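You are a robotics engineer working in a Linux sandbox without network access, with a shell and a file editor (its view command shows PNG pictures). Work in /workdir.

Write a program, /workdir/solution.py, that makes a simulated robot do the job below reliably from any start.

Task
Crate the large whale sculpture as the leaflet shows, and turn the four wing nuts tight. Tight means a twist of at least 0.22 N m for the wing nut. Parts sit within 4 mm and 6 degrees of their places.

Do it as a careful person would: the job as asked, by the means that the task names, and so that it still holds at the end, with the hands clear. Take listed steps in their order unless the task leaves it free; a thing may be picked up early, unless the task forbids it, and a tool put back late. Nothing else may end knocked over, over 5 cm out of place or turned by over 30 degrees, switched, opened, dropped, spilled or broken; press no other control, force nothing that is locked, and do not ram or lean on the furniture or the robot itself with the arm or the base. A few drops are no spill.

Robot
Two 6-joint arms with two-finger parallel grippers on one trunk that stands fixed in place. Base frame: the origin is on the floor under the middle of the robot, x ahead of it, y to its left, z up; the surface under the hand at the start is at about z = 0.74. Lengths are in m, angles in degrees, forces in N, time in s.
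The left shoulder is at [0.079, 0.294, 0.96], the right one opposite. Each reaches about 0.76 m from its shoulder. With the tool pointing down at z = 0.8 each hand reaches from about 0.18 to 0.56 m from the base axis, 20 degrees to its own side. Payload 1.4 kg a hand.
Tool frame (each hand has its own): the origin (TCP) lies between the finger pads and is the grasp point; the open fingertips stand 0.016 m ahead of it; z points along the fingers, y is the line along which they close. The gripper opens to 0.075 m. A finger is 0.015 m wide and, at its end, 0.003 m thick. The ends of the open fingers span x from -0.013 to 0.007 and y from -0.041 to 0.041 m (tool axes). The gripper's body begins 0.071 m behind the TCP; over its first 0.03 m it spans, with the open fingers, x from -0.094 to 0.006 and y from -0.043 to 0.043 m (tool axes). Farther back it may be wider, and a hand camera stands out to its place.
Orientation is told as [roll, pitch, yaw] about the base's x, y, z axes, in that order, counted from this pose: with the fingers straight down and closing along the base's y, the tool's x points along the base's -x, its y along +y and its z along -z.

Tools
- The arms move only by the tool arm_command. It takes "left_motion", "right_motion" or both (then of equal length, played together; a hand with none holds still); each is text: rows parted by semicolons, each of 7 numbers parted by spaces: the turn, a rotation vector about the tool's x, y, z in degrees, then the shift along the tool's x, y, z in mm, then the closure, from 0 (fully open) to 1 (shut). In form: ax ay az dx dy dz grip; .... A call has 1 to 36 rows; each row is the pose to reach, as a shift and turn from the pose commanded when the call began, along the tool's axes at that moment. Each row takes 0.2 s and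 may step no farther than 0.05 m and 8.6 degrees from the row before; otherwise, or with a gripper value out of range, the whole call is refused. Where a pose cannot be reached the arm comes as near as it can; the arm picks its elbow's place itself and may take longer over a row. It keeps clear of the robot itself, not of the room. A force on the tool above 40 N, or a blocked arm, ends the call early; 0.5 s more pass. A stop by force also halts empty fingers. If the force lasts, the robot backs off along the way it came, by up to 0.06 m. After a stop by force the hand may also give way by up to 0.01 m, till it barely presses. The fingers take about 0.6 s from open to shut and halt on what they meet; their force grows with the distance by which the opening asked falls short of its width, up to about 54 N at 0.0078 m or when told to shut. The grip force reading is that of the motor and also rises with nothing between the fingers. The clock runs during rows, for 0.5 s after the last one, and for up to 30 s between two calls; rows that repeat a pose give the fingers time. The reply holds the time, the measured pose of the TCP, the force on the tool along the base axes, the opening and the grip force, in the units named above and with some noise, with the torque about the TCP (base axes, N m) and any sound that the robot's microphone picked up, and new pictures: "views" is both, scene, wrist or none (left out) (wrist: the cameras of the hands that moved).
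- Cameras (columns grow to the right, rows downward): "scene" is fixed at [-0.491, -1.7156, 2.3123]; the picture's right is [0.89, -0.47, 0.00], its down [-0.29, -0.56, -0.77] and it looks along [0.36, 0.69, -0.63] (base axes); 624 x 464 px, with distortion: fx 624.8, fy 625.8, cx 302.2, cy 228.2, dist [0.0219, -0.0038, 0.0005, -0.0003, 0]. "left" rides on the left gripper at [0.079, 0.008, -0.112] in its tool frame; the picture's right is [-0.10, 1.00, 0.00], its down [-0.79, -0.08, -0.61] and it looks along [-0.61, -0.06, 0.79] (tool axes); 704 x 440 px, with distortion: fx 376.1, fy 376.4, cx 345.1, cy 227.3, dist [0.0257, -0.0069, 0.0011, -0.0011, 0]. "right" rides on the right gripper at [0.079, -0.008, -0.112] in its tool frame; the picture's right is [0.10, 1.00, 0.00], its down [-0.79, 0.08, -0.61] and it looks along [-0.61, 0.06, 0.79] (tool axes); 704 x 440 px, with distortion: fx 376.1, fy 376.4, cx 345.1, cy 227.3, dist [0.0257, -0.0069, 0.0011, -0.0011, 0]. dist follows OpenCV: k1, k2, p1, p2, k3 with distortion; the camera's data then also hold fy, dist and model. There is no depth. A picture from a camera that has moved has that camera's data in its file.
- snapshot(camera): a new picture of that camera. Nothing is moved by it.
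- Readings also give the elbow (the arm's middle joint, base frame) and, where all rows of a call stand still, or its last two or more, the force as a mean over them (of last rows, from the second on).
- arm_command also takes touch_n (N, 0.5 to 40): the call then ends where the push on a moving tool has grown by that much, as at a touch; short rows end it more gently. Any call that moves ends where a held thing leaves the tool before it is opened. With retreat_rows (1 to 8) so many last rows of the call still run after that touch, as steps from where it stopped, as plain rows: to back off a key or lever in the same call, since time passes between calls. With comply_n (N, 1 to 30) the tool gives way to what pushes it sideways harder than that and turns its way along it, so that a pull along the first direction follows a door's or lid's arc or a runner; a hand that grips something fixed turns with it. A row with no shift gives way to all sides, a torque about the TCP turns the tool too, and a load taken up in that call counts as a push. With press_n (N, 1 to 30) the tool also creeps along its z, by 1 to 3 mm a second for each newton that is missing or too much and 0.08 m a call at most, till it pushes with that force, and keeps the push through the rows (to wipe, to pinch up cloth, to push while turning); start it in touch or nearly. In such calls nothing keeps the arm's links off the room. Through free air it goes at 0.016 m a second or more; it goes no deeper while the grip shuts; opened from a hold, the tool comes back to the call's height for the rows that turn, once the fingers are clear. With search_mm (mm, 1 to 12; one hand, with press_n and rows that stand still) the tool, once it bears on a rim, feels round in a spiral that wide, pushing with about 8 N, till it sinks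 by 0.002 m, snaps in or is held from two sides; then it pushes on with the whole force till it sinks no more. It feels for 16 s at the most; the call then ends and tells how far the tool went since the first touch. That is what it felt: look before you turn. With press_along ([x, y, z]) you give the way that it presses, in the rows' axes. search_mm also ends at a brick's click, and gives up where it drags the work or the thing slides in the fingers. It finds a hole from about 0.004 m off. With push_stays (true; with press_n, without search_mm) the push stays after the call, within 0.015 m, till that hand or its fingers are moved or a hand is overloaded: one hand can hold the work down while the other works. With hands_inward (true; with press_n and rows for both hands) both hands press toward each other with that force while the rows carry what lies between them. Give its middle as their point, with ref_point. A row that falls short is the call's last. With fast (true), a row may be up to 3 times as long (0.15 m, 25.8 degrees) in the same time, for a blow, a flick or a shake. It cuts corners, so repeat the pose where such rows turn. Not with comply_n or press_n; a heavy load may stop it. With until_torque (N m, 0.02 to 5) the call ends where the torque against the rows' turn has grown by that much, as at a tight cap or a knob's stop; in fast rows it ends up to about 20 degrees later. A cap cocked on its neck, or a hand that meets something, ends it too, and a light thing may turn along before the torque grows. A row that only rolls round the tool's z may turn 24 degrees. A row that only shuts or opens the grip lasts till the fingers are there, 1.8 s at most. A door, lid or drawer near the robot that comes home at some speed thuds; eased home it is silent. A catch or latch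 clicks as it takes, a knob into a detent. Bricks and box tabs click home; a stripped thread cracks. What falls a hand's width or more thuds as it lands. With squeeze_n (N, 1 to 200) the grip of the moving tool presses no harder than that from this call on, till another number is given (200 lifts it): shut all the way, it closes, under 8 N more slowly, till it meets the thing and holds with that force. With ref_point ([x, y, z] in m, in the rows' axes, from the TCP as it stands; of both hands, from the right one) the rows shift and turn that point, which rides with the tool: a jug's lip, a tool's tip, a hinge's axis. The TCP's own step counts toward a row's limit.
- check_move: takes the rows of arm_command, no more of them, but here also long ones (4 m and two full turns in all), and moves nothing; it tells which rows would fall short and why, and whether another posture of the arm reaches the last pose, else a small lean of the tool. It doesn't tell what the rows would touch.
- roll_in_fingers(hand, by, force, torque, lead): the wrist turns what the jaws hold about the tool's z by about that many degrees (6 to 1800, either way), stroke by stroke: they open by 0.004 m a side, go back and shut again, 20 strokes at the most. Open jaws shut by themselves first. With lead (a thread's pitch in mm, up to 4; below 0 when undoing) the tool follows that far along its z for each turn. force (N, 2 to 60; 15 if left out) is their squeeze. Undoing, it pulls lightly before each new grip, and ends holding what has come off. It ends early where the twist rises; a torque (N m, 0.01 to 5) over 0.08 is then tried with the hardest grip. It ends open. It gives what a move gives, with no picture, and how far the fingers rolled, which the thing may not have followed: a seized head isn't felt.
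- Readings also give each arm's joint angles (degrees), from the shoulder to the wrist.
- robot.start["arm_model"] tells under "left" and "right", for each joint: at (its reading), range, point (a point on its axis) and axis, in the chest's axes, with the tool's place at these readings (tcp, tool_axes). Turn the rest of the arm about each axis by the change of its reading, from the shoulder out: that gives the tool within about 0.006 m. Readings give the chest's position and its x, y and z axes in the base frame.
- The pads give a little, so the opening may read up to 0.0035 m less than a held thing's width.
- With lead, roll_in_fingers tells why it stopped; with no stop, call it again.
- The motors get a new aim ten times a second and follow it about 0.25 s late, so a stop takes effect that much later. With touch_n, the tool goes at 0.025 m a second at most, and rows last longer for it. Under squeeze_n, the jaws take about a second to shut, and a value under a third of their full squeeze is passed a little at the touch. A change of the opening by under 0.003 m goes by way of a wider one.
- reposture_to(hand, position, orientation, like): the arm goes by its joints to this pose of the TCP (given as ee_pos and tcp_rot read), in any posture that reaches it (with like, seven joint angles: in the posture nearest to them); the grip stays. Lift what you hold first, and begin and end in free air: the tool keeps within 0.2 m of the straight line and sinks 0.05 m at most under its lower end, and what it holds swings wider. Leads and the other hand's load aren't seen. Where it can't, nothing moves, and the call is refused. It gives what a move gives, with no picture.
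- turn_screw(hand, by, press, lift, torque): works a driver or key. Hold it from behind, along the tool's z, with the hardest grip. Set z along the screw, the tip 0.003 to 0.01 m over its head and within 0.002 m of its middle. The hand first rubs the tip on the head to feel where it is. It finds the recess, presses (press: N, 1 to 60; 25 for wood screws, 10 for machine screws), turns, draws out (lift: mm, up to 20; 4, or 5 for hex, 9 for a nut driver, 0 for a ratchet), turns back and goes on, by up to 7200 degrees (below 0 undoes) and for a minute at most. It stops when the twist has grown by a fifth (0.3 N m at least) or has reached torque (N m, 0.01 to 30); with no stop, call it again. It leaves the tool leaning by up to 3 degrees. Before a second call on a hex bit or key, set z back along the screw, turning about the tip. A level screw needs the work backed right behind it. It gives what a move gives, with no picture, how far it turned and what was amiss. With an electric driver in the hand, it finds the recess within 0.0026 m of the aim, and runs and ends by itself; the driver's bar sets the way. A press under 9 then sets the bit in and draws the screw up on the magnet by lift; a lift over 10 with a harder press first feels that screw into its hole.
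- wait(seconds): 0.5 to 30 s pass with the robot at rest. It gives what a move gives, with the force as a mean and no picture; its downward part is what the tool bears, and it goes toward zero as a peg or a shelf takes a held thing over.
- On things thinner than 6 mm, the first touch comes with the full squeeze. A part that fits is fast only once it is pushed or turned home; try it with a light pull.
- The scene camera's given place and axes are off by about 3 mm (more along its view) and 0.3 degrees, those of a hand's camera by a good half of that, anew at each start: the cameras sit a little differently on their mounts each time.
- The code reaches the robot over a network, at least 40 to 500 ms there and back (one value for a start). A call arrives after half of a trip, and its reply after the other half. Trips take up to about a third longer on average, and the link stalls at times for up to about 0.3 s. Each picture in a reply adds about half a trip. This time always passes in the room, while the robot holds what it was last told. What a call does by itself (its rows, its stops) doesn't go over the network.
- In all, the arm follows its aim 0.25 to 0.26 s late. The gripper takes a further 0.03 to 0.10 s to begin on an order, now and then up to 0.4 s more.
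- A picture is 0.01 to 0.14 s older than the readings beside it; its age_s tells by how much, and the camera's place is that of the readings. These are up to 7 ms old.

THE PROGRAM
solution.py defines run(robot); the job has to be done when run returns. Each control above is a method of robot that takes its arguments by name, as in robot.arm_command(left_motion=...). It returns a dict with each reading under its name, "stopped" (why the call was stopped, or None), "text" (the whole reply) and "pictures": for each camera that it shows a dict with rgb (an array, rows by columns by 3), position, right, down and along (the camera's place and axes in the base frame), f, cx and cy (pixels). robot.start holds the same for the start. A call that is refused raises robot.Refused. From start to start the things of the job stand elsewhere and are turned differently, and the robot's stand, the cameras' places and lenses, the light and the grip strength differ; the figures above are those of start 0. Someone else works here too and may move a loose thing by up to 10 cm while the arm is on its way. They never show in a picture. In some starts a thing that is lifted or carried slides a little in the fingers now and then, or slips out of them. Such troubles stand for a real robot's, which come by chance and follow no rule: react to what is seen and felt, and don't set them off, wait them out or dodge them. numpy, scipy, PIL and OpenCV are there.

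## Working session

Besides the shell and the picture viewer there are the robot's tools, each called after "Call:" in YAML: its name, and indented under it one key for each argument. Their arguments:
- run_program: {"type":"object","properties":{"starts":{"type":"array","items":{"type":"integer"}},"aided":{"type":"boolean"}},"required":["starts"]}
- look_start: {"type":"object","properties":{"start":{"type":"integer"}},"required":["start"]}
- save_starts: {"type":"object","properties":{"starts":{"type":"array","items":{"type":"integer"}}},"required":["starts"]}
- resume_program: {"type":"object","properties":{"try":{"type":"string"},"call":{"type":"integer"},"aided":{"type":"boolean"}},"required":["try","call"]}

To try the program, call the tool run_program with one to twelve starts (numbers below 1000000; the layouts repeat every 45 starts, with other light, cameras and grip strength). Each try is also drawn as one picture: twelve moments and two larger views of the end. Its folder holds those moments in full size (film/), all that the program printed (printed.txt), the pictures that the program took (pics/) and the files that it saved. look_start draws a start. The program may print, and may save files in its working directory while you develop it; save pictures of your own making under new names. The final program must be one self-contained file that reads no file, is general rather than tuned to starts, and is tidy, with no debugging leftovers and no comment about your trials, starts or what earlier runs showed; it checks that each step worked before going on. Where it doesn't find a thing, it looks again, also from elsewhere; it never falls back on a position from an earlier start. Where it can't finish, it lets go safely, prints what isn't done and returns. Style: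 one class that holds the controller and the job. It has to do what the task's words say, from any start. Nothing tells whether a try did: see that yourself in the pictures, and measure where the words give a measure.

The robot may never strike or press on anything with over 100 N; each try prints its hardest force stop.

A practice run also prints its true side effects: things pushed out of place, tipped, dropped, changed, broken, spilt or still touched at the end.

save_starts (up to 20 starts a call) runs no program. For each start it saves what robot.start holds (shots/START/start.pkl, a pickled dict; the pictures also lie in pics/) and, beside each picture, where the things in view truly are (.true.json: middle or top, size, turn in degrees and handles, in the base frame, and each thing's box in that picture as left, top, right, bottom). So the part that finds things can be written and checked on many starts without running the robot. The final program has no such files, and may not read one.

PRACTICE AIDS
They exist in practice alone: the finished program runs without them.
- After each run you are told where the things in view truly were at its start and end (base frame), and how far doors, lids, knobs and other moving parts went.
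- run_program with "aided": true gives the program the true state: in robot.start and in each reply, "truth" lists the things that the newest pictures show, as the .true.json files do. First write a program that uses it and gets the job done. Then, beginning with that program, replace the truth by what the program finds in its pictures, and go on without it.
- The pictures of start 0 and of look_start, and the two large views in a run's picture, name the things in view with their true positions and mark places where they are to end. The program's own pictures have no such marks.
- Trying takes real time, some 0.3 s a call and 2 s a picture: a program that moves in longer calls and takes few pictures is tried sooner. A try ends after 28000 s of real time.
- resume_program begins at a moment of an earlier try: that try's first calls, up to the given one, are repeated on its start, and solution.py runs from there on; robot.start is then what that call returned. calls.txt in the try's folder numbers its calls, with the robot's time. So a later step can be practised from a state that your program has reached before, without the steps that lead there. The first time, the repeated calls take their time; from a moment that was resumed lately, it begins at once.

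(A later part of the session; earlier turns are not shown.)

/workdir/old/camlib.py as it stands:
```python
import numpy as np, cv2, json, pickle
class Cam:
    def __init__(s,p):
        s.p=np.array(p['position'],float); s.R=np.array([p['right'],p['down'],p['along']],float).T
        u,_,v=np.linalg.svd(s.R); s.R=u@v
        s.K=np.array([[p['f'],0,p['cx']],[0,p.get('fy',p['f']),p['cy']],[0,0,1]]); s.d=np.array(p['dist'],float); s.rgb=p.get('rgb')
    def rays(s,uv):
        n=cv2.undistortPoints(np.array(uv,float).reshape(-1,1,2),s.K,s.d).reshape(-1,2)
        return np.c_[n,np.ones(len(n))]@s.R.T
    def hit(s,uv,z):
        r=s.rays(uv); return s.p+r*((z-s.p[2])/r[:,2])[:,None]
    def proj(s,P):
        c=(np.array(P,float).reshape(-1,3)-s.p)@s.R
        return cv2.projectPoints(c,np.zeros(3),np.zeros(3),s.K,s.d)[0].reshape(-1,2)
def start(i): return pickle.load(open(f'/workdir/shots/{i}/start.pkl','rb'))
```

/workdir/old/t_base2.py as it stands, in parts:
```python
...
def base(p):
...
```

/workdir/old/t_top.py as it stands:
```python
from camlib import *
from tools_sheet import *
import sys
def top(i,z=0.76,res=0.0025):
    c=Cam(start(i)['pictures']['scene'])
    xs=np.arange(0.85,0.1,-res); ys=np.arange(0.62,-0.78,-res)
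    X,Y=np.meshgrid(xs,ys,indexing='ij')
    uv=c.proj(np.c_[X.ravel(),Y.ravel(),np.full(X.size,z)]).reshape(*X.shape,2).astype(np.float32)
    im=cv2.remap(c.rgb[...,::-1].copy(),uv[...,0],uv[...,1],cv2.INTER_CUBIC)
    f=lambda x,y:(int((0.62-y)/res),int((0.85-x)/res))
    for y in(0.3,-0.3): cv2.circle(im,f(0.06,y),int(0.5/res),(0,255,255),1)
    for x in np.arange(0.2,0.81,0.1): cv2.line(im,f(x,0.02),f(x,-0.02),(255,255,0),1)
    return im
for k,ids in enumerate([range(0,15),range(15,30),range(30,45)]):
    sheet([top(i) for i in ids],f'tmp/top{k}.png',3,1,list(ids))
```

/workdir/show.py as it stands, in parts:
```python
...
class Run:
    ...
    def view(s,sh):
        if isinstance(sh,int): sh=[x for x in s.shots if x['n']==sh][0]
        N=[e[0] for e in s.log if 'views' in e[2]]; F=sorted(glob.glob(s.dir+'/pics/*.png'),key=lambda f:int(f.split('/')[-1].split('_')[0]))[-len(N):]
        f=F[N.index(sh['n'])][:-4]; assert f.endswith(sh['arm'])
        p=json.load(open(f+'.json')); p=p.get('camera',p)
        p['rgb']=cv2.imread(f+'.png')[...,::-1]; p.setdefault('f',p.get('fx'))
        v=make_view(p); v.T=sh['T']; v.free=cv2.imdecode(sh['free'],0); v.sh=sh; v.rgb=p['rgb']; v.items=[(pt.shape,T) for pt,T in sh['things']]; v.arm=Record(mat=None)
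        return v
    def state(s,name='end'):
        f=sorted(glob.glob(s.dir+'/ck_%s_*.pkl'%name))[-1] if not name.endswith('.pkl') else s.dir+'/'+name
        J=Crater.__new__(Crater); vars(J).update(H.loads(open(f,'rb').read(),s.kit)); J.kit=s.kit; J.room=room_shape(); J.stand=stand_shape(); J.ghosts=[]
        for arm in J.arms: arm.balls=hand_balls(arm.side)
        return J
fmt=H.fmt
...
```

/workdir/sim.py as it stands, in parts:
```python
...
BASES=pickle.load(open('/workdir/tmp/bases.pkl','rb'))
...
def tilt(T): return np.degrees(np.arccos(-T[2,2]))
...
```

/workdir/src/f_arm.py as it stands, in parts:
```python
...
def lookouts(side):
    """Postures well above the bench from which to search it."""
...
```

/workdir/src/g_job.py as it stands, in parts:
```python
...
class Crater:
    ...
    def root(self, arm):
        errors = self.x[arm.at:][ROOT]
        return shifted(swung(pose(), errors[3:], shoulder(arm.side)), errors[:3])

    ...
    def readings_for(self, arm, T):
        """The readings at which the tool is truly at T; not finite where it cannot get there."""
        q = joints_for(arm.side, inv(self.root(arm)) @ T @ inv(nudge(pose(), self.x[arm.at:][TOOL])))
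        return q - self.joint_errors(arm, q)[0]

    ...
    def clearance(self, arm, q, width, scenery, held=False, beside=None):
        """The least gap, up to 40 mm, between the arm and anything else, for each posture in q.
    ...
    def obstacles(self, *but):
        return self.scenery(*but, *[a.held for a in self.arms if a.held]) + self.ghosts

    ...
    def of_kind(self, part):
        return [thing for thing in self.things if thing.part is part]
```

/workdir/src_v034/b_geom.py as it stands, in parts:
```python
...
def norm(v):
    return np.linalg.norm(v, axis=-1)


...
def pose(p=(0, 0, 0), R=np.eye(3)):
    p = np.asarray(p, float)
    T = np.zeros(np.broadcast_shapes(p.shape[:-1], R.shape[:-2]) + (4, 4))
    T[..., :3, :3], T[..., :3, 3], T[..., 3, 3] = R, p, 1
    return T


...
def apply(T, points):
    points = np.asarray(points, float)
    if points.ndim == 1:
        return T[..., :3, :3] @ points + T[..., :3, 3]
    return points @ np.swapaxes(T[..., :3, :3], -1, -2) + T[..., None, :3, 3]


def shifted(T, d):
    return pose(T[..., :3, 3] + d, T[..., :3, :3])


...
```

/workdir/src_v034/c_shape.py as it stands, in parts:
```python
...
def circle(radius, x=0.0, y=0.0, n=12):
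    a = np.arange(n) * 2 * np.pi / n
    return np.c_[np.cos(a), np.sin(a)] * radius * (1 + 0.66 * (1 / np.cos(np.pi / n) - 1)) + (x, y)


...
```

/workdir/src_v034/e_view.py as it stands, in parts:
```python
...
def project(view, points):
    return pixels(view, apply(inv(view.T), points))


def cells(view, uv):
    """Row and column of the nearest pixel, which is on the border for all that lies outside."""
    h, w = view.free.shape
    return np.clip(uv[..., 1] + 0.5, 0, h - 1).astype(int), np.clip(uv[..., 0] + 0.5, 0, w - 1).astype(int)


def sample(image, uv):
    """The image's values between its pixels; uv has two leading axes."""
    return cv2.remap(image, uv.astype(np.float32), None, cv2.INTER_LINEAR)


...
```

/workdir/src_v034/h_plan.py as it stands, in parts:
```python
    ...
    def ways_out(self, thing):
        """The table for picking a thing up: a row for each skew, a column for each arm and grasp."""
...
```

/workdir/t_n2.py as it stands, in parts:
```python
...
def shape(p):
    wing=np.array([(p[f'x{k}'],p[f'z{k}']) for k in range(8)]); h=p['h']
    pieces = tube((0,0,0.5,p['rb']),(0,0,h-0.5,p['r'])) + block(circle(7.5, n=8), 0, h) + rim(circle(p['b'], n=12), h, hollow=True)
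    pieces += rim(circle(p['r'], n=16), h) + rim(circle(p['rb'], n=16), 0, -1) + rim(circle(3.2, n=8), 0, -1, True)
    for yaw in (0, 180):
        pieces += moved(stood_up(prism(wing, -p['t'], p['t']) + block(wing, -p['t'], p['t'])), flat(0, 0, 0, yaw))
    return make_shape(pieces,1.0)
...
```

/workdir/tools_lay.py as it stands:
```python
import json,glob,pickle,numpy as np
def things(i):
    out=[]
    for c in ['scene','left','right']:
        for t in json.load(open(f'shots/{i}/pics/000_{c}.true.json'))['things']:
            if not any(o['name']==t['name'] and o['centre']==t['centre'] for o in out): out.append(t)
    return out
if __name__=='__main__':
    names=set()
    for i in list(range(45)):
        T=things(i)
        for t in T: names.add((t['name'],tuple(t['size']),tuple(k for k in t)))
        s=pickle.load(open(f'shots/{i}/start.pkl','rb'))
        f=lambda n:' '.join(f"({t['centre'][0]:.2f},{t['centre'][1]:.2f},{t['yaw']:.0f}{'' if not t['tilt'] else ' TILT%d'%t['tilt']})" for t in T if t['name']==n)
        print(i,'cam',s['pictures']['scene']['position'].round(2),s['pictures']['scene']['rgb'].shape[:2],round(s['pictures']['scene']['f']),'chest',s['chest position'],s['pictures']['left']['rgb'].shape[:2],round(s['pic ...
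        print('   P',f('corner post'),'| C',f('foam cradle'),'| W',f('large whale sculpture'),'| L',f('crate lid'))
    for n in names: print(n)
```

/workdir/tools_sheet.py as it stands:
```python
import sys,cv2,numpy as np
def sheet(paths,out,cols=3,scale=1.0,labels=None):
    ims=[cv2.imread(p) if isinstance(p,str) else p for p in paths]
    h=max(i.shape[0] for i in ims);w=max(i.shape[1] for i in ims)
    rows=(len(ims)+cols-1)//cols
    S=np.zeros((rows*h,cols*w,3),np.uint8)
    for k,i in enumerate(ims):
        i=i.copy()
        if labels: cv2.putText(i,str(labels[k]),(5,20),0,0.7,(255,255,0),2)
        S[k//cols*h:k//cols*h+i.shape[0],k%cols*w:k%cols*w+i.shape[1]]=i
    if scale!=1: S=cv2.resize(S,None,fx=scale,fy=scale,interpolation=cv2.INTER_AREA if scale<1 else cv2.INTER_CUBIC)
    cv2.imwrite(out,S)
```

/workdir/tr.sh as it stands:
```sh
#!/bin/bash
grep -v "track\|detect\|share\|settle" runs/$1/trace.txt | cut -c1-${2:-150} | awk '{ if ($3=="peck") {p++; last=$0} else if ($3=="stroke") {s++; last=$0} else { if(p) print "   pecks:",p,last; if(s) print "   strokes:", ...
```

View /workdir/tmp/a.png

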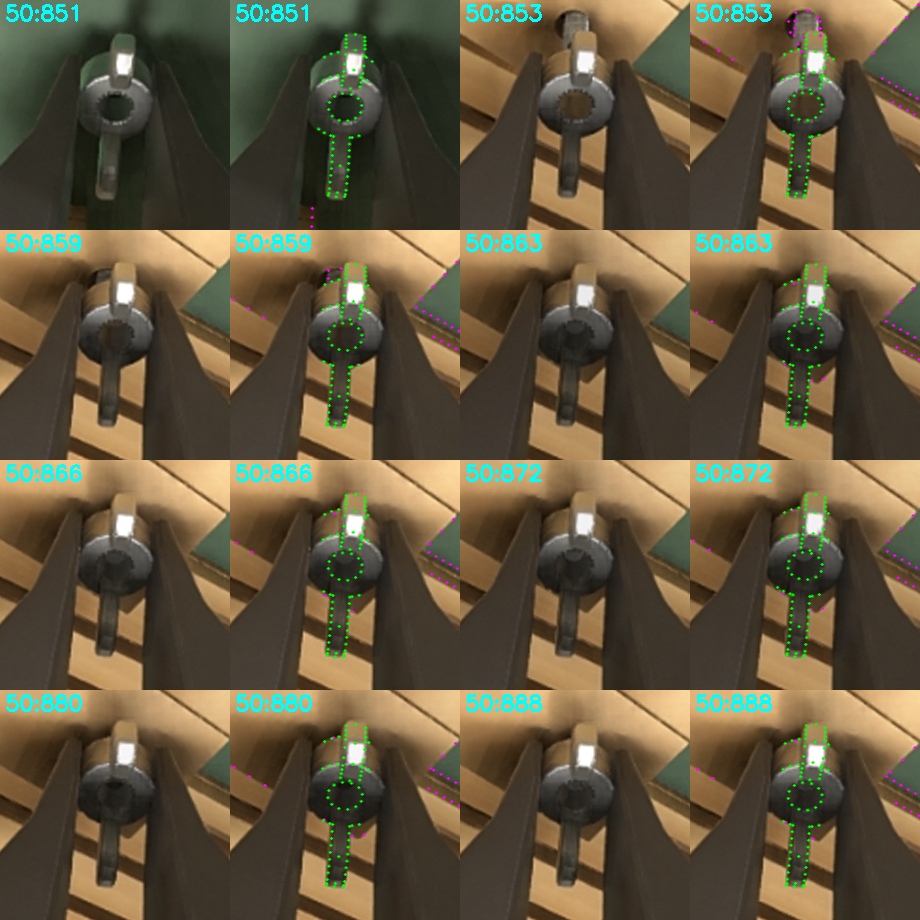

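```bash
cd /workdir && for s in 60 45; do grep -A4 "detect nut" runs/034_start$s/trace.txt | grep -v "detect [^n]\|track" | cut -c1-120 | head -40; done; cat t_top.py | head -30; cat t_why.py; ls runs/034_start60/ck_s* runs/034_start60/ck_end* runs/034_start45/ck*
```

```text
[26 61] detect nut 2.9s 
      (-171.0 117.1 -25.9|-0.0 -0.0 87.8) share 0.92 merit 45 lead 45 
      (-132.6 73.1 -26.0|-0.0 -0.0 102.9) share 0.88 merit 29 lead 29 
      (-136.2 -163.8 -26.0|-0.1 -0.0 137.9) share 0.88 merit 28 lead 28
--
[33 91] detect nut 2.0s
[44 118] detect nut 2.7s
[54 152] detect nut 3.0s
[59 168] detect nut 3.2s
[63 177] detect nut 3.4s
[63 177] MOVE cradle (69.1 -195.3 -24.7|-0.4 -0.2 60.7) r0/0:0.9 pinch [-17.   0.  22.] to (0.0 22.0 -4.8|0.0 0.0 0.0)
--
[578 1297] detect nut 0.0s
[578 1297] detect nut 0.0s
[587 1314] detect nut 0.1s
[587 1314] detect nut 0.0s
[596 1336] detect nut 1.4s 
      (-221.4 -88.2 -25.8|0.2 0.0 78.5) share 0.83 merit 14 lead 14
[596 1336] detect nut 0.0s
[596 1336] MOVE nut (-136.2 -163.8 -26.0|-0.1 -0.0 137.9) r0/0:1.0 pinch [0. 0. 6.] to (63.0 -118.0 106.9|0.0 0.0 0.0)
[28 69] detect nut 4.9s 
      (181.6 199.9 -25.8|-0.2 0.0 112.4) share 0.83 merit 21 lead 21 
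      (-122.5 -85.6 -26.2|0.0 -0.1 112.6) share 0.86 merit 13 lead 13
--
[34 108] detect nut 4.5s
--
[44 147] detect nut 5.9s 
      (136.2 -286.0 -26.9|-0.1 0.0 75.0) share 0.86 merit 53 lead 53
--
[53 182] detect nut 6.6s
--
[63 223] detect nut 8.2s
--
[75 276] detect nut 9.9s
[75 276] MOVE cradle (164.9 111.9 -25.3|-0.3 -0.2 48.9) l0/0:1.0 pinch [-17.   0.  22.] to (0.0 22.0 -4.8|0.0 0.0 0.0)
[79 315] settle 2.24 in 1
from sim import *
def top(J,b,title,S=0.42):
    W,Hh=int(1300*S),int(600*S); im=np.full((Hh,W,3),255,np.uint8)
    def px(p): p=(np.asarray(p)[...,:2]+b[:2])/MM; return np.stack([(620-p[...,1])*S,(760-p[...,0])*S-0*S],-1)
    for sh,T,col in [(J.room,pose(),(200,200,200)),(J.stand,pose(-b),(120,120,120))]+[(t.part.shape,J.where(t),dict(red=(0,0,220),grey=(90,90,90),wood=(60,130,190))[t.part.colour]) for t in J.things]:
        for c in sh.corners:
            cv2.polylines(im,[cv2.convexHull(px(apply(T,c)).astype(np.int32))],True,col,1,cv2.LINE_AA)
    for s in (1,-1): cv2.circle(im,tuple(px(shoulder(s)-b).astype(int).tolist()),int(510*S),(0,200,0),1)
    cv2.putText(im,title,(4,16),0,0.6,(0,0,0),2)
    return im
if __name__=='__main__':
    ims=[top(world(i),BASES[i],str(i)) for i in eval(sys.argv[1])]
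    while len(ims)%3: ims.append(ims[0]*0+255)
    cv2.imwrite('tmp/a.png',np.vstack([np.hstack(ims[k:k+3]) for k in range(0,len(ims),3)]))
from sim import *
def why(J,tab,a,n=8):
    arm=J.arms[a]; own=tab.arms==a; T=tab.tools[own]; rise=tab.rise[own]; op=tab.openings[own]
    poses=np.array([T,shifted(T,np.outer(rise,EZ)),T@pose(EZ*-STANDOFF)]); q=J.readings_for(arm,poses)
    room=np.minimum(q-LIMITS[0],LIMITS[1]-q)/DEG; worst=room.min((0,2)); worst[T[:,2,2]>0.1]=-999
    print(arm.name,'feasible',(worst>2).sum(),'of',len(T))
    for k in np.argsort(-worst)[:n]:
        g=[]
        for sc in ([],[(J.base.part.shape,pose())],J.obstacles(tab.thing,J.base)):
            g.append(J.clearance(arm,q[:,k],op[k],sc,beside=PARKED)/MM)
        print('  tilt %.0f room'%tilt(T[k]),room[:,k].min(1).round(0),'joint',room[:,k].argmin(1)+1,'rise %.0f'%(rise[k]/MM),'gaps none/base/rest',*[x.round(0) for x in g],'cost',tab.costs[own][k].round(1))
if __name__=='__main__':
    np.set_printoptions(precision=1)
    J=world(25); lid=J.of_kind(KIT.lid)[0]; print(fmt(lid.T)); why(J,J.ways_out(lid),1)
    J=world(16); lid=J.of_kind(KIT.lid)[0]; w=J.ways_in(lid,J.steps['lid'][0]); why(J,w,1,4); why(J,w,0,4)
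runs/034_start45/ck_crad_102.pkl
runs/034_start45/ck_crad_132.pkl
runs/034_start45/ck_end_244.pkl
runs/034_start45/ck_post_185.pkl
runs/034_start45/ck_post_210.pkl
runs/034_start45/ck_post_213.pkl
runs/034_start45/ck_post_242.pkl
runs/034_start45/ck_survey_75.pkl
runs/034_start45/ck_whal_157.pkl
runs/034_start60/ck_end_1323.pkl
runs/034_start60/ck_shor_373.pkl
runs/034_start60/ck_shor_417.pkl
runs/034_start60/ck_shor_515.pkl
runs/034_start60/ck_shor_550.pkl
runs/034_start60/ck_survey_63.pkl
```

```bash
cd /workdir && cat > t_mosaic.py <<'EOF'
from show import *
# top-down mosaic of survey views: t_mosaic.py run n0 n1 [x0 x1 y0 y1 scale]
R=Run(sys.argv[1]); a=[float(x) for x in sys.argv[4:9]] or [-300,300,-620,620,1.0]; S=a[4]
xs=np.arange(a[1],a[0],-1/S); ys=np.arange(a[3],a[2],-1/S); P=np.stack(np.meshgrid(xs,ys,[TABLE+3],indexing='ij'),-1)[:,:,0]*MM
im=np.zeros(P.shape,np.uint8); best=np.zeros(P.shape[:2])
for sh in R.shots:
    if int(sys.argv[2])<=sh['n']<=int(sys.argv[3]):
        v=R.view(sh); uv=project(v,P); d=norm(P-v.T[:3,3]); q=(v.free[cells(v,uv)]>0)*(apply(inv(v.T),P)[...,2]>0.05)*(v.T[2,3]-P[...,2])**2/d**4
        k=q>best; im[k]=sample(v.rgb,uv)[k]; best=np.maximum(best,q)
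im=np.ascontiguousarray(im[...,::-1])
for p,T in [s for s in R.shots if s['n']<=int(sys.argv[3])+3][-1]['things']:
    if p.name=='nut': cv2.circle(im,(int((a[3]-T[1,3]/MM)*S),int((a[1]-T[0,3]/MM)*S)),int(24*S),(0,0,255),1)
cv2.imwrite(sys.argv[9] if len(sys.argv)>9 else 'tmp/a.png',im)
EOF
python t_mosaic.py 034_start60 0 63 -300 300 -620 620 1 tmp/b.png; python t_mosaic.py 034_start45 0 75 -300 300 -620 620 1 tmp/c.png; python -c "
import cv2,numpy as np
cv2.imwrite('tmp/a.png',np.vstack([cv2.imread('tmp/b.png'),cv2.imread('tmp/c.png')]))"
```

```text
(no output)
```

View /workdir/tmp/a.png

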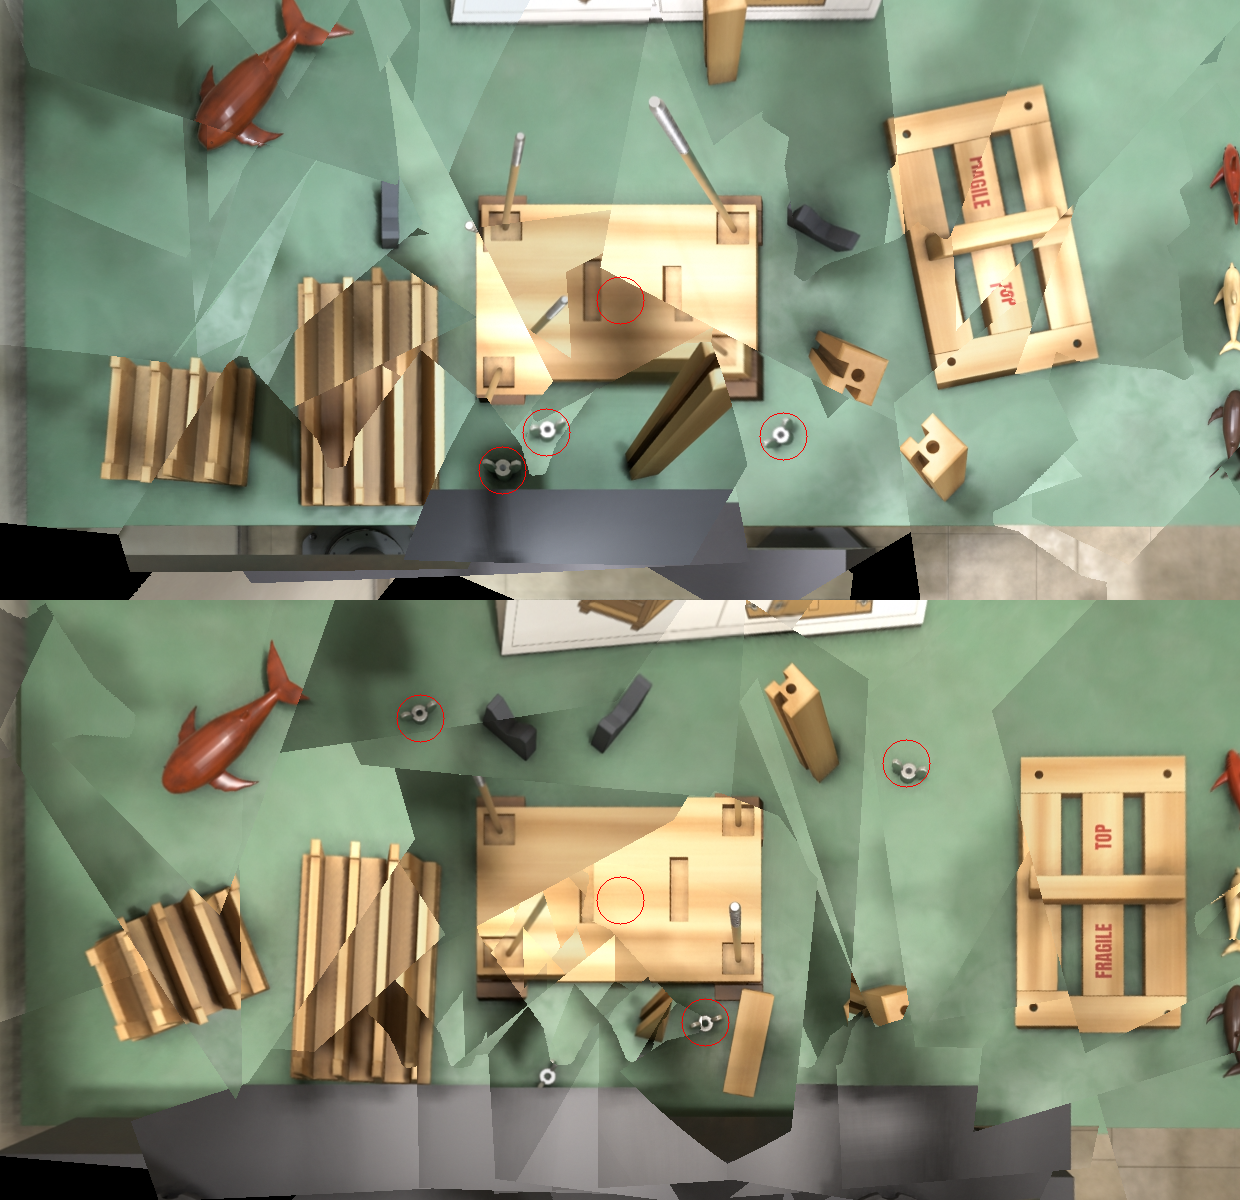

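```bash
cd /workdir && cat sim.py; cat simall.sh; cat > t_why3.py <<'EOF'
from show import *
def fresh(J):
    for arm in J.arms: arm.lookouts=lookouts(arm.side)
    return J
def why(J,tab,a,n=8):
    arm=J.arms[a]; own=tab.arms==a; T=tab.tools[own]; rise=tab.rise[own]; op=tab.openings[own]; C=tab.costs[own]
    poses=np.array([T,shifted(T,np.outer(rise,EZ)),T@pose(EZ*-STANDOFF)]); q=J.readings_for(arm,poses)
    room=np.minimum(q-LIMITS[0],LIMITS[1]-q)/DEG; worst=room.min((0,2)); worst[T[:,2,2]>0.1]=-999
    ok=np.flatnonzero(worst>2); print(arm.name,'feasible',len(ok),'of',len(T))
    if not len(ok): return
    G=np.array([J.clearance(arm,q[:,ok],op[ok],sc,beside=PARKED).min(0)/MM for sc in ([],[(J.base.part.shape,pose())],J.obstacles(tab.thing,J.base))])
    idx=np.argwhere(own)
    for j in np.argsort(-G.min(0))[:n]:
        k=ok[j]; r,c=idx[k]; g=c%len(tab.thing.part.grasps)
        print('  tilt %.0f row %d pinch'%(H.tilt(T[k]),r),tab.thing.part.pinches[g]/MM,'w %.0f'%(tab.thing.part.widths[g]/MM),'z',T[k][:3,2],'y',T[k][:3,1],'room %.0f j%d'%(worst[k],room[:,k].min(0).argmin()+1),'gaps none/base/rest',G[:,j].round(0),'cost %.1f'%C[k])
if __name__=='__main__':
    R=Run('034_start60'); J=R.state(); nut=[t for t in J.of_kind(J.kit.nut) if not t.seat][0]; print(fmt(nut.T),apply(inv(J.root(J.right)),nut.T[:3,3]))
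    for a in (0,1): why(J,J.ways_out(nut),a)
    R=Run('034_start45'); J=R.state(); 
    for p in [t for t in J.of_kind(J.kit.post) if not t.seat]:
        print(fmt(p.T),apply(inv(J.root(J.right)),p.T[:3,3]))
        for a in (0,1): why(J,J.ways_out(p),a,5)
EOF
python t_why3.py;  ./tr.sh 034_start45 170 | grep MOVE
```

```text
from dev import *
import harness as H, tools_lay
fmt=H.fmt
BASES=pickle.load(open('/workdir/tmp/bases.pkl','rb'))
KIT=make_kit()
def world(i):
    J=Crater.__new__(Crater); J.kit=kit=KIT; J.room=room_shape(); J.stand=stand_shape(); J.steps=make_steps(kit)
    J.arms=[Record(name=n,side=s,at=k*ARM_STATES,balls=hand_balls(s),q=PARKED.copy(),play=np.zeros(6),sag=np.zeros(6),grip=0,held=None,width=0.0,
        mount=np.array([[.1*s,-.79,-.61,.079],[1,.08*s,.06*s,-.008*s],[0,-.61,.79,-.112],[0,0,0,1]])) for k,(n,s) in enumerate((('left',-1),('right',1)))]
    J.left,J.right=J.arms
    J.x=np.zeros(2*ARM_STATES); J.P=np.eye(2*ARM_STATES)*1e-8; b=BASES[i%45]
    for a in J.arms: J.x[a.at+30:a.at+33]=-b
    J.things=[]; J.ghosts=[]; J.base=J.add_thing(kit.base,pose(),np.zeros((6,6))); J.bench=np.array([[-0.215,-0.6],[0.268,0.55]])
    T=tools_lay.things(i%45); names={'foam cradle':kit.cradle,'large whale sculpture':kit.whale,'corner post':kit.post,'crate lid':kit.lid}
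    Z=np.zeros((6,6))
    for t in T:
        if t['name'] in names:
            c=(np.array(t['centre'])-b)/MM; J.add_thing(names[t['name']],flat(c[0],c[1],TABLE,t['yaw']),Z)
    for n in ('long','short'):
        S=[t for t in T if t['name']==n+' slat']
        if len(S)<4: print('  only',len(S),n,end='')
        if not S: continue
        c=(np.mean([t['centre'] for t in S],0)-b)/MM; R=flat(c[0],c[1],TABLE,S[0]['yaw'])
        J.add_thing(kit.racks[n][1],R,Z)
        for p in rack_places(): J.add_thing(getattr(kit,n),R@p,Z)
    rng=np.random.default_rng(i)
    while len(J.of_kind(kit.nut))<4:
        P=flat(rng.uniform(-220,207),rng.uniform(-290,200),TABLE,rng.uniform(0,180))
        if P[0,3]+b[0]>0.2 and min(distance(s,apply(inv(Q),P[:3,3]+EZ*0.005)) for s,Q in J.scenery())>0.035: J.add_thing(kit.nut,P,Z)
    return J
def tilt(T): return np.degrees(np.arccos(-T[2,2]))
def describe(J,p):
    G=p.thing.part.grasps[p.grasp]; sk=norm(offset(G,p.reach)[3:])/DEG
    s='%s%.0f'%(p.arm.name[0],tilt(p.thing.T@p.reach))+('s%.0f'%sk if sk>1 else '')+('R' if p.thing.part.rough[p.grasp] else '')
    if p.meeting is not None: s+='><%.0f,%.0f'%(tilt(p.meeting@G),tilt(p.meeting@p.thing.part.grasps[p.second])); G=p.thing.part.grasps[p.second]
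    if p.seat: s+='/%.0f'%tilt(p.seat.T@p.end.way@G)+('v%.0f'%(p.end.drop/MM) if p.end.drop else '')+('L' if p.end.lean else '')
    else: s+='*'
    return s+':%.1f'%p.cost
def dry(i,prep=None):
    J=world(i); out=[]; bad=[]
    if prep: prep(J)
    names=list(J.steps)
    for name,seats in J.steps.items():
        o=[]
        if name!='wing nuts':
            for _ in range(4):
                p=J.plan_ahead(seats,[s for n in ('lid','wing nuts') if names.index(n)>names.index(name) for s in J.steps[n]])
                if p is None: break
                o.append('<early '+p.thing.part.name+'>'+describe(J,p)); p.thing.T=p.spot
        for part in {id(s.part):s.part for s in seats}.values():
            for _ in range(10):
                op=[s for s in seats if s.part is part and not s.thing]; loose=[t for t in J.of_kind(part) if not t.seat]
                if not op or not loose: break
                p=J.plan(op)
                if not np.isfinite(p.cost):
                    o.append('X[out %s in %s]'%('/'.join(''.join('LR'[a] for a in(0,1) if np.isfinite(J.cheapest([x],np.where(x.arms[0]==a,0,np.inf))[0])) or '-' for x in p.outs),'/'.join(''.join('LR'[a] for a in(0,1) if np.isfinite(J.cheapest([w],np.where(w.arms[0]==a,0,np.inf))[0])) or '-' for w in p.ways)))
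                    bad.append(name+':'+part.name[:5]+o[-1])
                    for s,t in zip(op,loose): s.thing=t; t.seat=s; t.T=s.T; s.done=True
                    break
                o.append(('' if p.thing.part is part else '<'+p.thing.part.name+'>')+describe(J,p))
                if p.seat: p.seat.thing=p.thing; p.thing.seat=p.seat; p.thing.T=p.seat.T; p.seat.done=True
                else: p.thing.T=p.spot
            else: bad.append(name+' LOOP')
        hard=[x for x in o if x[0]!='X' and (float(x.split(':')[1])>7 or '*' in x)]
        if hard: bad.append(name[:3]+'{'+' '.join(hard[:4])+'}')
        out.append(name[:5]+' '+' '.join(o))
    return out,bad
if __name__=='__main__':
    for i in eval(sys.argv[1]):
        t=time.time(); out,bad=dry(i)
        print(i,BASES[i][:2].round(2),'%.0fs'%(time.time()-t),*(['\n     '+o for o in out] if len(sys.argv)>2 else bad),flush=True)
#!/bin/bash
(timeout 570 python sim.py "range(0,45,2)" > tmp/sim_a.txt 2>&1 &  timeout 570 python sim.py "range(1,45,2)" > tmp/sim_b.txt 2>&1; wait); cat tmp/sim_a.txt tmp/sim_b.txt | sort -n | cut -c1-250
(-221.4 -88.2 -25.8|0.2 0.0 78.5) [ 0.18 -0.25  0.74]
left feasible 162 of 1810
  tilt 54 row 4 pinch [13.5  0.  13. ] w 4 z [-0.54 -0.61 -0.59] y [ 0.75 -0.66 -0.  ] room 30 j5 gaps none/base/rest [-5. -5. -5.] cost 5.8
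  tilt 54 row 2 pinch [13.5  0.  13. ] w 4 z [-0.36 -0.72 -0.59] y [ 0.9  -0.45 -0.  ] room 40 j5 gaps none/base/rest [-7. -7. -7.] cost 4.5
  tilt 48 row 2 pinch [13.5  0.  13. ] w 4 z [-0.33 -0.66 -0.67] y [ 0.9  -0.45 -0.  ] room 45 j5 gaps none/base/rest [-11. -11. -11.] cost 4.5
  tilt 60 row 2 pinch [13.5  0.  13. ] w 4 z [-0.39 -0.78 -0.5 ] y [ 0.9  -0.45 -0.  ] room 35 j5 gaps none/base/rest [-11. -11. -11.] cost inf
  tilt 60 row 4 pinch [13.5  0.  13. ] w 4 z [-0.57 -0.65 -0.5 ] y [ 0.75 -0.66 -0.  ] room 25 j5 gaps none/base/rest [-11. -11. -11.] cost inf
  tilt 48 row 4 pinch [13.5  0.  13. ] w 4 z [-0.49 -0.56 -0.67] y [ 0.75 -0.66 -0.  ] room 36 j5 gaps none/base/rest [-11. -11. -11.] cost 5.8
  tilt 54 row 4 pinch [0. 0. 6.] w 16 z [-0.54 -0.61 -0.59] y [ 0.75 -0.66 -0.  ] room 31 j5 gaps none/base/rest [-12. -12. -12.] cost inf
  tilt 42 row 2 pinch [13.5  0.  13. ] w 4 z [-0.3  -0.6  -0.74] y [ 0.9  -0.45 -0.  ] room 48 j3 gaps none/base/rest [-15. -15. -15.] cost 4.4
right feasible 405 of 1810
  tilt 42 row 4 pinch [ 0.  0. 13.] w 36 z [-0.5   0.44 -0.74] y [ 0.66  0.75 -0.  ] room 30 j4 gaps none/base/rest [-7. -7. -7.] cost 4.7
  tilt 36 row 4 pinch [ 0.  0. 13.] w 36 z [-0.44  0.39 -0.81] y [ 0.66  0.75 -0.  ] room 33 j3 gaps none/base/rest [-8. -8. -8.] cost 4.7
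  tilt 12 row 4 pinch [13.5  0.  13. ] w 4 z [-0.14 -0.16 -0.98] y [-0.75  0.66  0.  ] room 24 j3 gaps none/base/rest [-9. -9. -9.] cost 5.6
  tilt 30 row 4 pinch [ 0.  0. 13.] w 36 z [-0.38  0.33 -0.86] y [ 0.66  0.75 -0.  ] room 29 j3 gaps none/base/rest [-9. -9. -9.] cost 4.7
  tilt 24 row 2 pinch [13.5  0.  13. ] w 4 z [-0.18 -0.36 -0.91] y [-0.9   0.45  0.  ] room 33 j3 gaps none/base/rest [-7. -7. -9.] cost 4.4
  tilt 48 row 4 pinch [ 0.  0. 13.] w 36 z [-0.56  0.49 -0.67] y [ 0.66  0.75 -0.  ] room 25 j4 gaps none/base/rest [-10. -10. -10.] cost 4.8
  tilt 18 row 2 pinch [13.5  0.  13. ] w 4 z [-0.14 -0.28 -0.95] y [-0.9   0.45  0.  ] room 27 j3 gaps none/base/rest [-10. -10. -10.] cost 4.3
  tilt 30 row 3 pinch [13.5  0.  13. ] w 4 z [-0.16  0.47 -0.87] y [ 0.95  0.32 -0.  ] room 17 j3 gaps none/base/rest [-11. -11. -11.] cost 5.7
(-184.1 -118.3 -9.8|29.2 88.8 15.7) [ 0.16 -0.18  0.76]
left feasible 1335 of 12816
  tilt 5 row 6 pinch [0. 0. 7.] w 28 z [-0.08  0.   -1.  ] y [-0.03  1.    0.01] room 11 j3 gaps none/base/rest [-7. -7. -7.] cost inf
  tilt 5 row 6 pinch [ 0.  0. 12.] w 28 z [-0.08  0.   -1.  ] y [-0.03  1.    0.01] room 10 j3 gaps none/base/rest [-12. -12. -12.] cost inf
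  tilt 12 row 2 pinch [0. 0. 7.] w 28 z [-0.13 -0.17 -0.98] y [ 0.23  0.95 -0.2 ] room 30 j3 gaps none/base/rest [-13. -13. -13.] cost 3.6
  tilt 1 row 6 pinch [0. 0. 7.] w 28 z [ 0.02  0.01 -1.  ] y [-0.03  1.    0.01] room 16 j4 gaps none/base/rest [-16. -16. -16.] cost inf
  tilt 1 row 0 pinch [0. 0. 7.] w 28 z [ 0.02  0.01 -1.  ] y [0.23 0.97 0.01] room 9 j3 gaps none/base/rest [-16. -16. -16.] cost 1.8
right feasible 2392 of 12816
  tilt 29 row 5 pinch [ 0.  0. 12.] w 28 z [-0.42  0.24 -0.87] y [0.48 0.88 0.02] room 30 j3 gaps none/base/rest [-7. -7. -9.] cost inf
  tilt 29 row 5 pinch [0. 0. 7.] w 28 z [-0.42  0.24 -0.87] y [0.48 0.88 0.02] room 29 j3 gaps none/base/rest [-11. -11. -11.] cost inf
  tilt 17 row 5 pinch [ 0.  0. 12.] w 28 z [-0.25  0.15 -0.96] y [0.48 0.88 0.02] room 22 j3 gaps none/base/rest [-10. -10. -11.] cost inf
  tilt 35 row 5 pinch [0. 0. 7.] w 28 z [-0.5   0.29 -0.82] y [0.48 0.88 0.02] room 34 j3 gaps none/base/rest [-10. -12. -11.] cost inf
  tilt 8 row 8 pinch [0. 0. 7.] w 28 z [-0.13  0.04 -0.99] y [0.23 0.97 0.01] room 20 j3 gaps none/base/rest [-10. -10. -12.] cost 3.8
[75 276] MOVE cradle (164.9 111.9 -25.3|-0.3 -0.2 48.9) l0/0:1.0 pinch [-17.   0.  22.] to (0.0 22.0 -4.8|0.0 0.0 0.0)
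[102 368] MOVE cradle (174.1 5.5 -24.6|0.0 0.2 141.0) r6/6:1.2 pinch [17.  0. 22.] to (0.0 -64.0 -4.8|0.0 0.0 0.0)
[132 435] MOVE whale (164.2 384.5 -25.8|-0.1 0.0 129.4) l6s12/6:2.3 pinch [24.  0. 23.] to (0.0 0.0 15.0|0.0 0.0 -90.0)
[162 500] MOVE post (136.3 -201.2 -26.7|-0.3 0.3 43.8) r42/42:0.3 pinch [ 0.   0.  47.5] to (63.0 -118.0 -4.8|0.0 0.0 90.0)
[185 549] MOVE post (-99.7 -253.8 -27.1|0.1 0.0 -165.2) r18/18:0.1 pinch [ 0.   0.  47.5] to (-63.0 -118.0 -4.8|0.0 0.0 0.0)
[210 610] MOVE post (-125.1 -31.7 -25.3|0.1 -0.2 -14.3) l0/0:0.4 pinch [ 0.  0. 65.] to (-63.0 118.0 -4.8|0.0 0.0 -90.0)
[217 629] MOVE post (-124.0 -32.5 -25.3|0.1 -0.3 -14.3) l0/0:0.4 pinch [ 0.  0. 65.] to (-63.0 118.0 -4.8|0.0 0.0 -90.0)
```

```bash
cd /workdir && python - <<'EOF'
from show import *
R=Run('034_start60'); P=np.array([-221.4,-88.2,-21])*MM; ims=[];names=[]
for sh in R.shots:
    if sh['n']<64 or 570<sh['n']<600:
        v=R.view(sh); uv=project(v,P)
        if v.free[cells(v,uv)] and apply(inv(v.T),P)[2]>0.05:
            A=np.array([[2,0,100-2*uv[0]],[0,2,100-2*uv[1]]],float); ims.append(cv2.warpAffine(np.ascontiguousarray(v.rgb[...,::-1]),A,(200,200))); names.append(sh['n'])
sheet(ims[-18:],'tmp/a.png',6,1,names[-18:])
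import tools_lay
for i in range(45):
    for t in tools_lay.things(i):
        if t['name']=='corner post' and t['centre'][2]<0.78 or t['name']=='foam cradle' and abs(t['centre'][2]-0.758)>0.002: print(i,t['name'],t['centre'])
print(sorted({t['name'] for i in range(45) for t in tools_lay.things(i)}))
EOF
```

```text
0 corner post [0.22, -0.189, 0.761]
['corner post', 'crate lid', 'foam cradle', 'large whale sculpture', 'long slat', 'short slat', 'wing nut']
```

View /workdir/tmp/a.png

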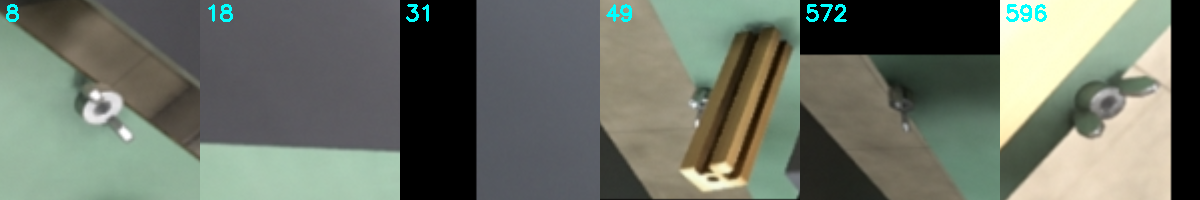

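```bash
cd /workdir && python - <<'EOF'
from sim import *
rows=[]
for i in range(45):
    N=[t for t in tools_lay.things(i) if t['name']=='wing nut']
    b=BASES[i]
    print(i,b[:2].round(2),*['(%.3f %.2f|%.0f %.0f y%.0f)'%(*t['centre'][:2],*((np.array(t['centre'])-b)/MM)[:2],t['yaw']) for t in N]) if N else 0
print(np.sort(np.array([b[0] for b in (BASES[i] for i in range(45))])).round(2))
EOF
cat tools_lay.py | head -20
```

```text
32 [ 0.46 -0.11] (0.282 0.30|-180 414 y-45)
[0.35 0.36 0.37 0.41 0.41 0.41 0.41 0.41 0.41 0.41 0.41 0.41 0.41 0.41 0.41 0.42 0.45 0.45 0.45 0.46 0.46 0.46 0.46 0.46 0.46 0.46 0.46 0.47 0.47 0.47 0.5  0.5  0.5  0.51 0.51 0.51 0.51 0.51 0.52
 0.52 0.52 0.52 0.53 0.55 0.55]
import json,glob,pickle,numpy as np
def things(i):
    out=[]
    for c in ['scene','left','right']:
        for t in json.load(open(f'shots/{i}/pics/000_{c}.true.json'))['things']:
            if not any(o['name']==t['name'] and o['centre']==t['centre'] for o in out): out.append(t)
    return out
if __name__=='__main__':
    names=set()
    for i in list(range(45)):
        T=things(i)
        for t in T: names.add((t['name'],tuple(t['size']),tuple(k for k in t)))
        s=pickle.load(open(f'shots/{i}/start.pkl','rb'))
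        f=lambda n:' '.join(f"({t['centre'][0]:.2f},{t['centre'][1]:.2f},{t['yaw']:.0f}{'' if not t['tilt'] else ' TILT%d'%t['tilt']})" for t in T if t['name']==n)
        print(i,'cam',s['pictures']['scene']['position'].round(2),s['pictures']['scene']['rgb'].shape[:2],round(s['pictures']['scene']['f']),'chest',s['chest position'],s['pictures']['left']['rgb'].shape[:2],round(s['pictures']['left']['f']))
        print('   P',f('corner post'),'| C',f('foam cradle'),'| W',f('large whale sculpture'),'| L',f('crate lid'))
    for n in names: print(n)
```

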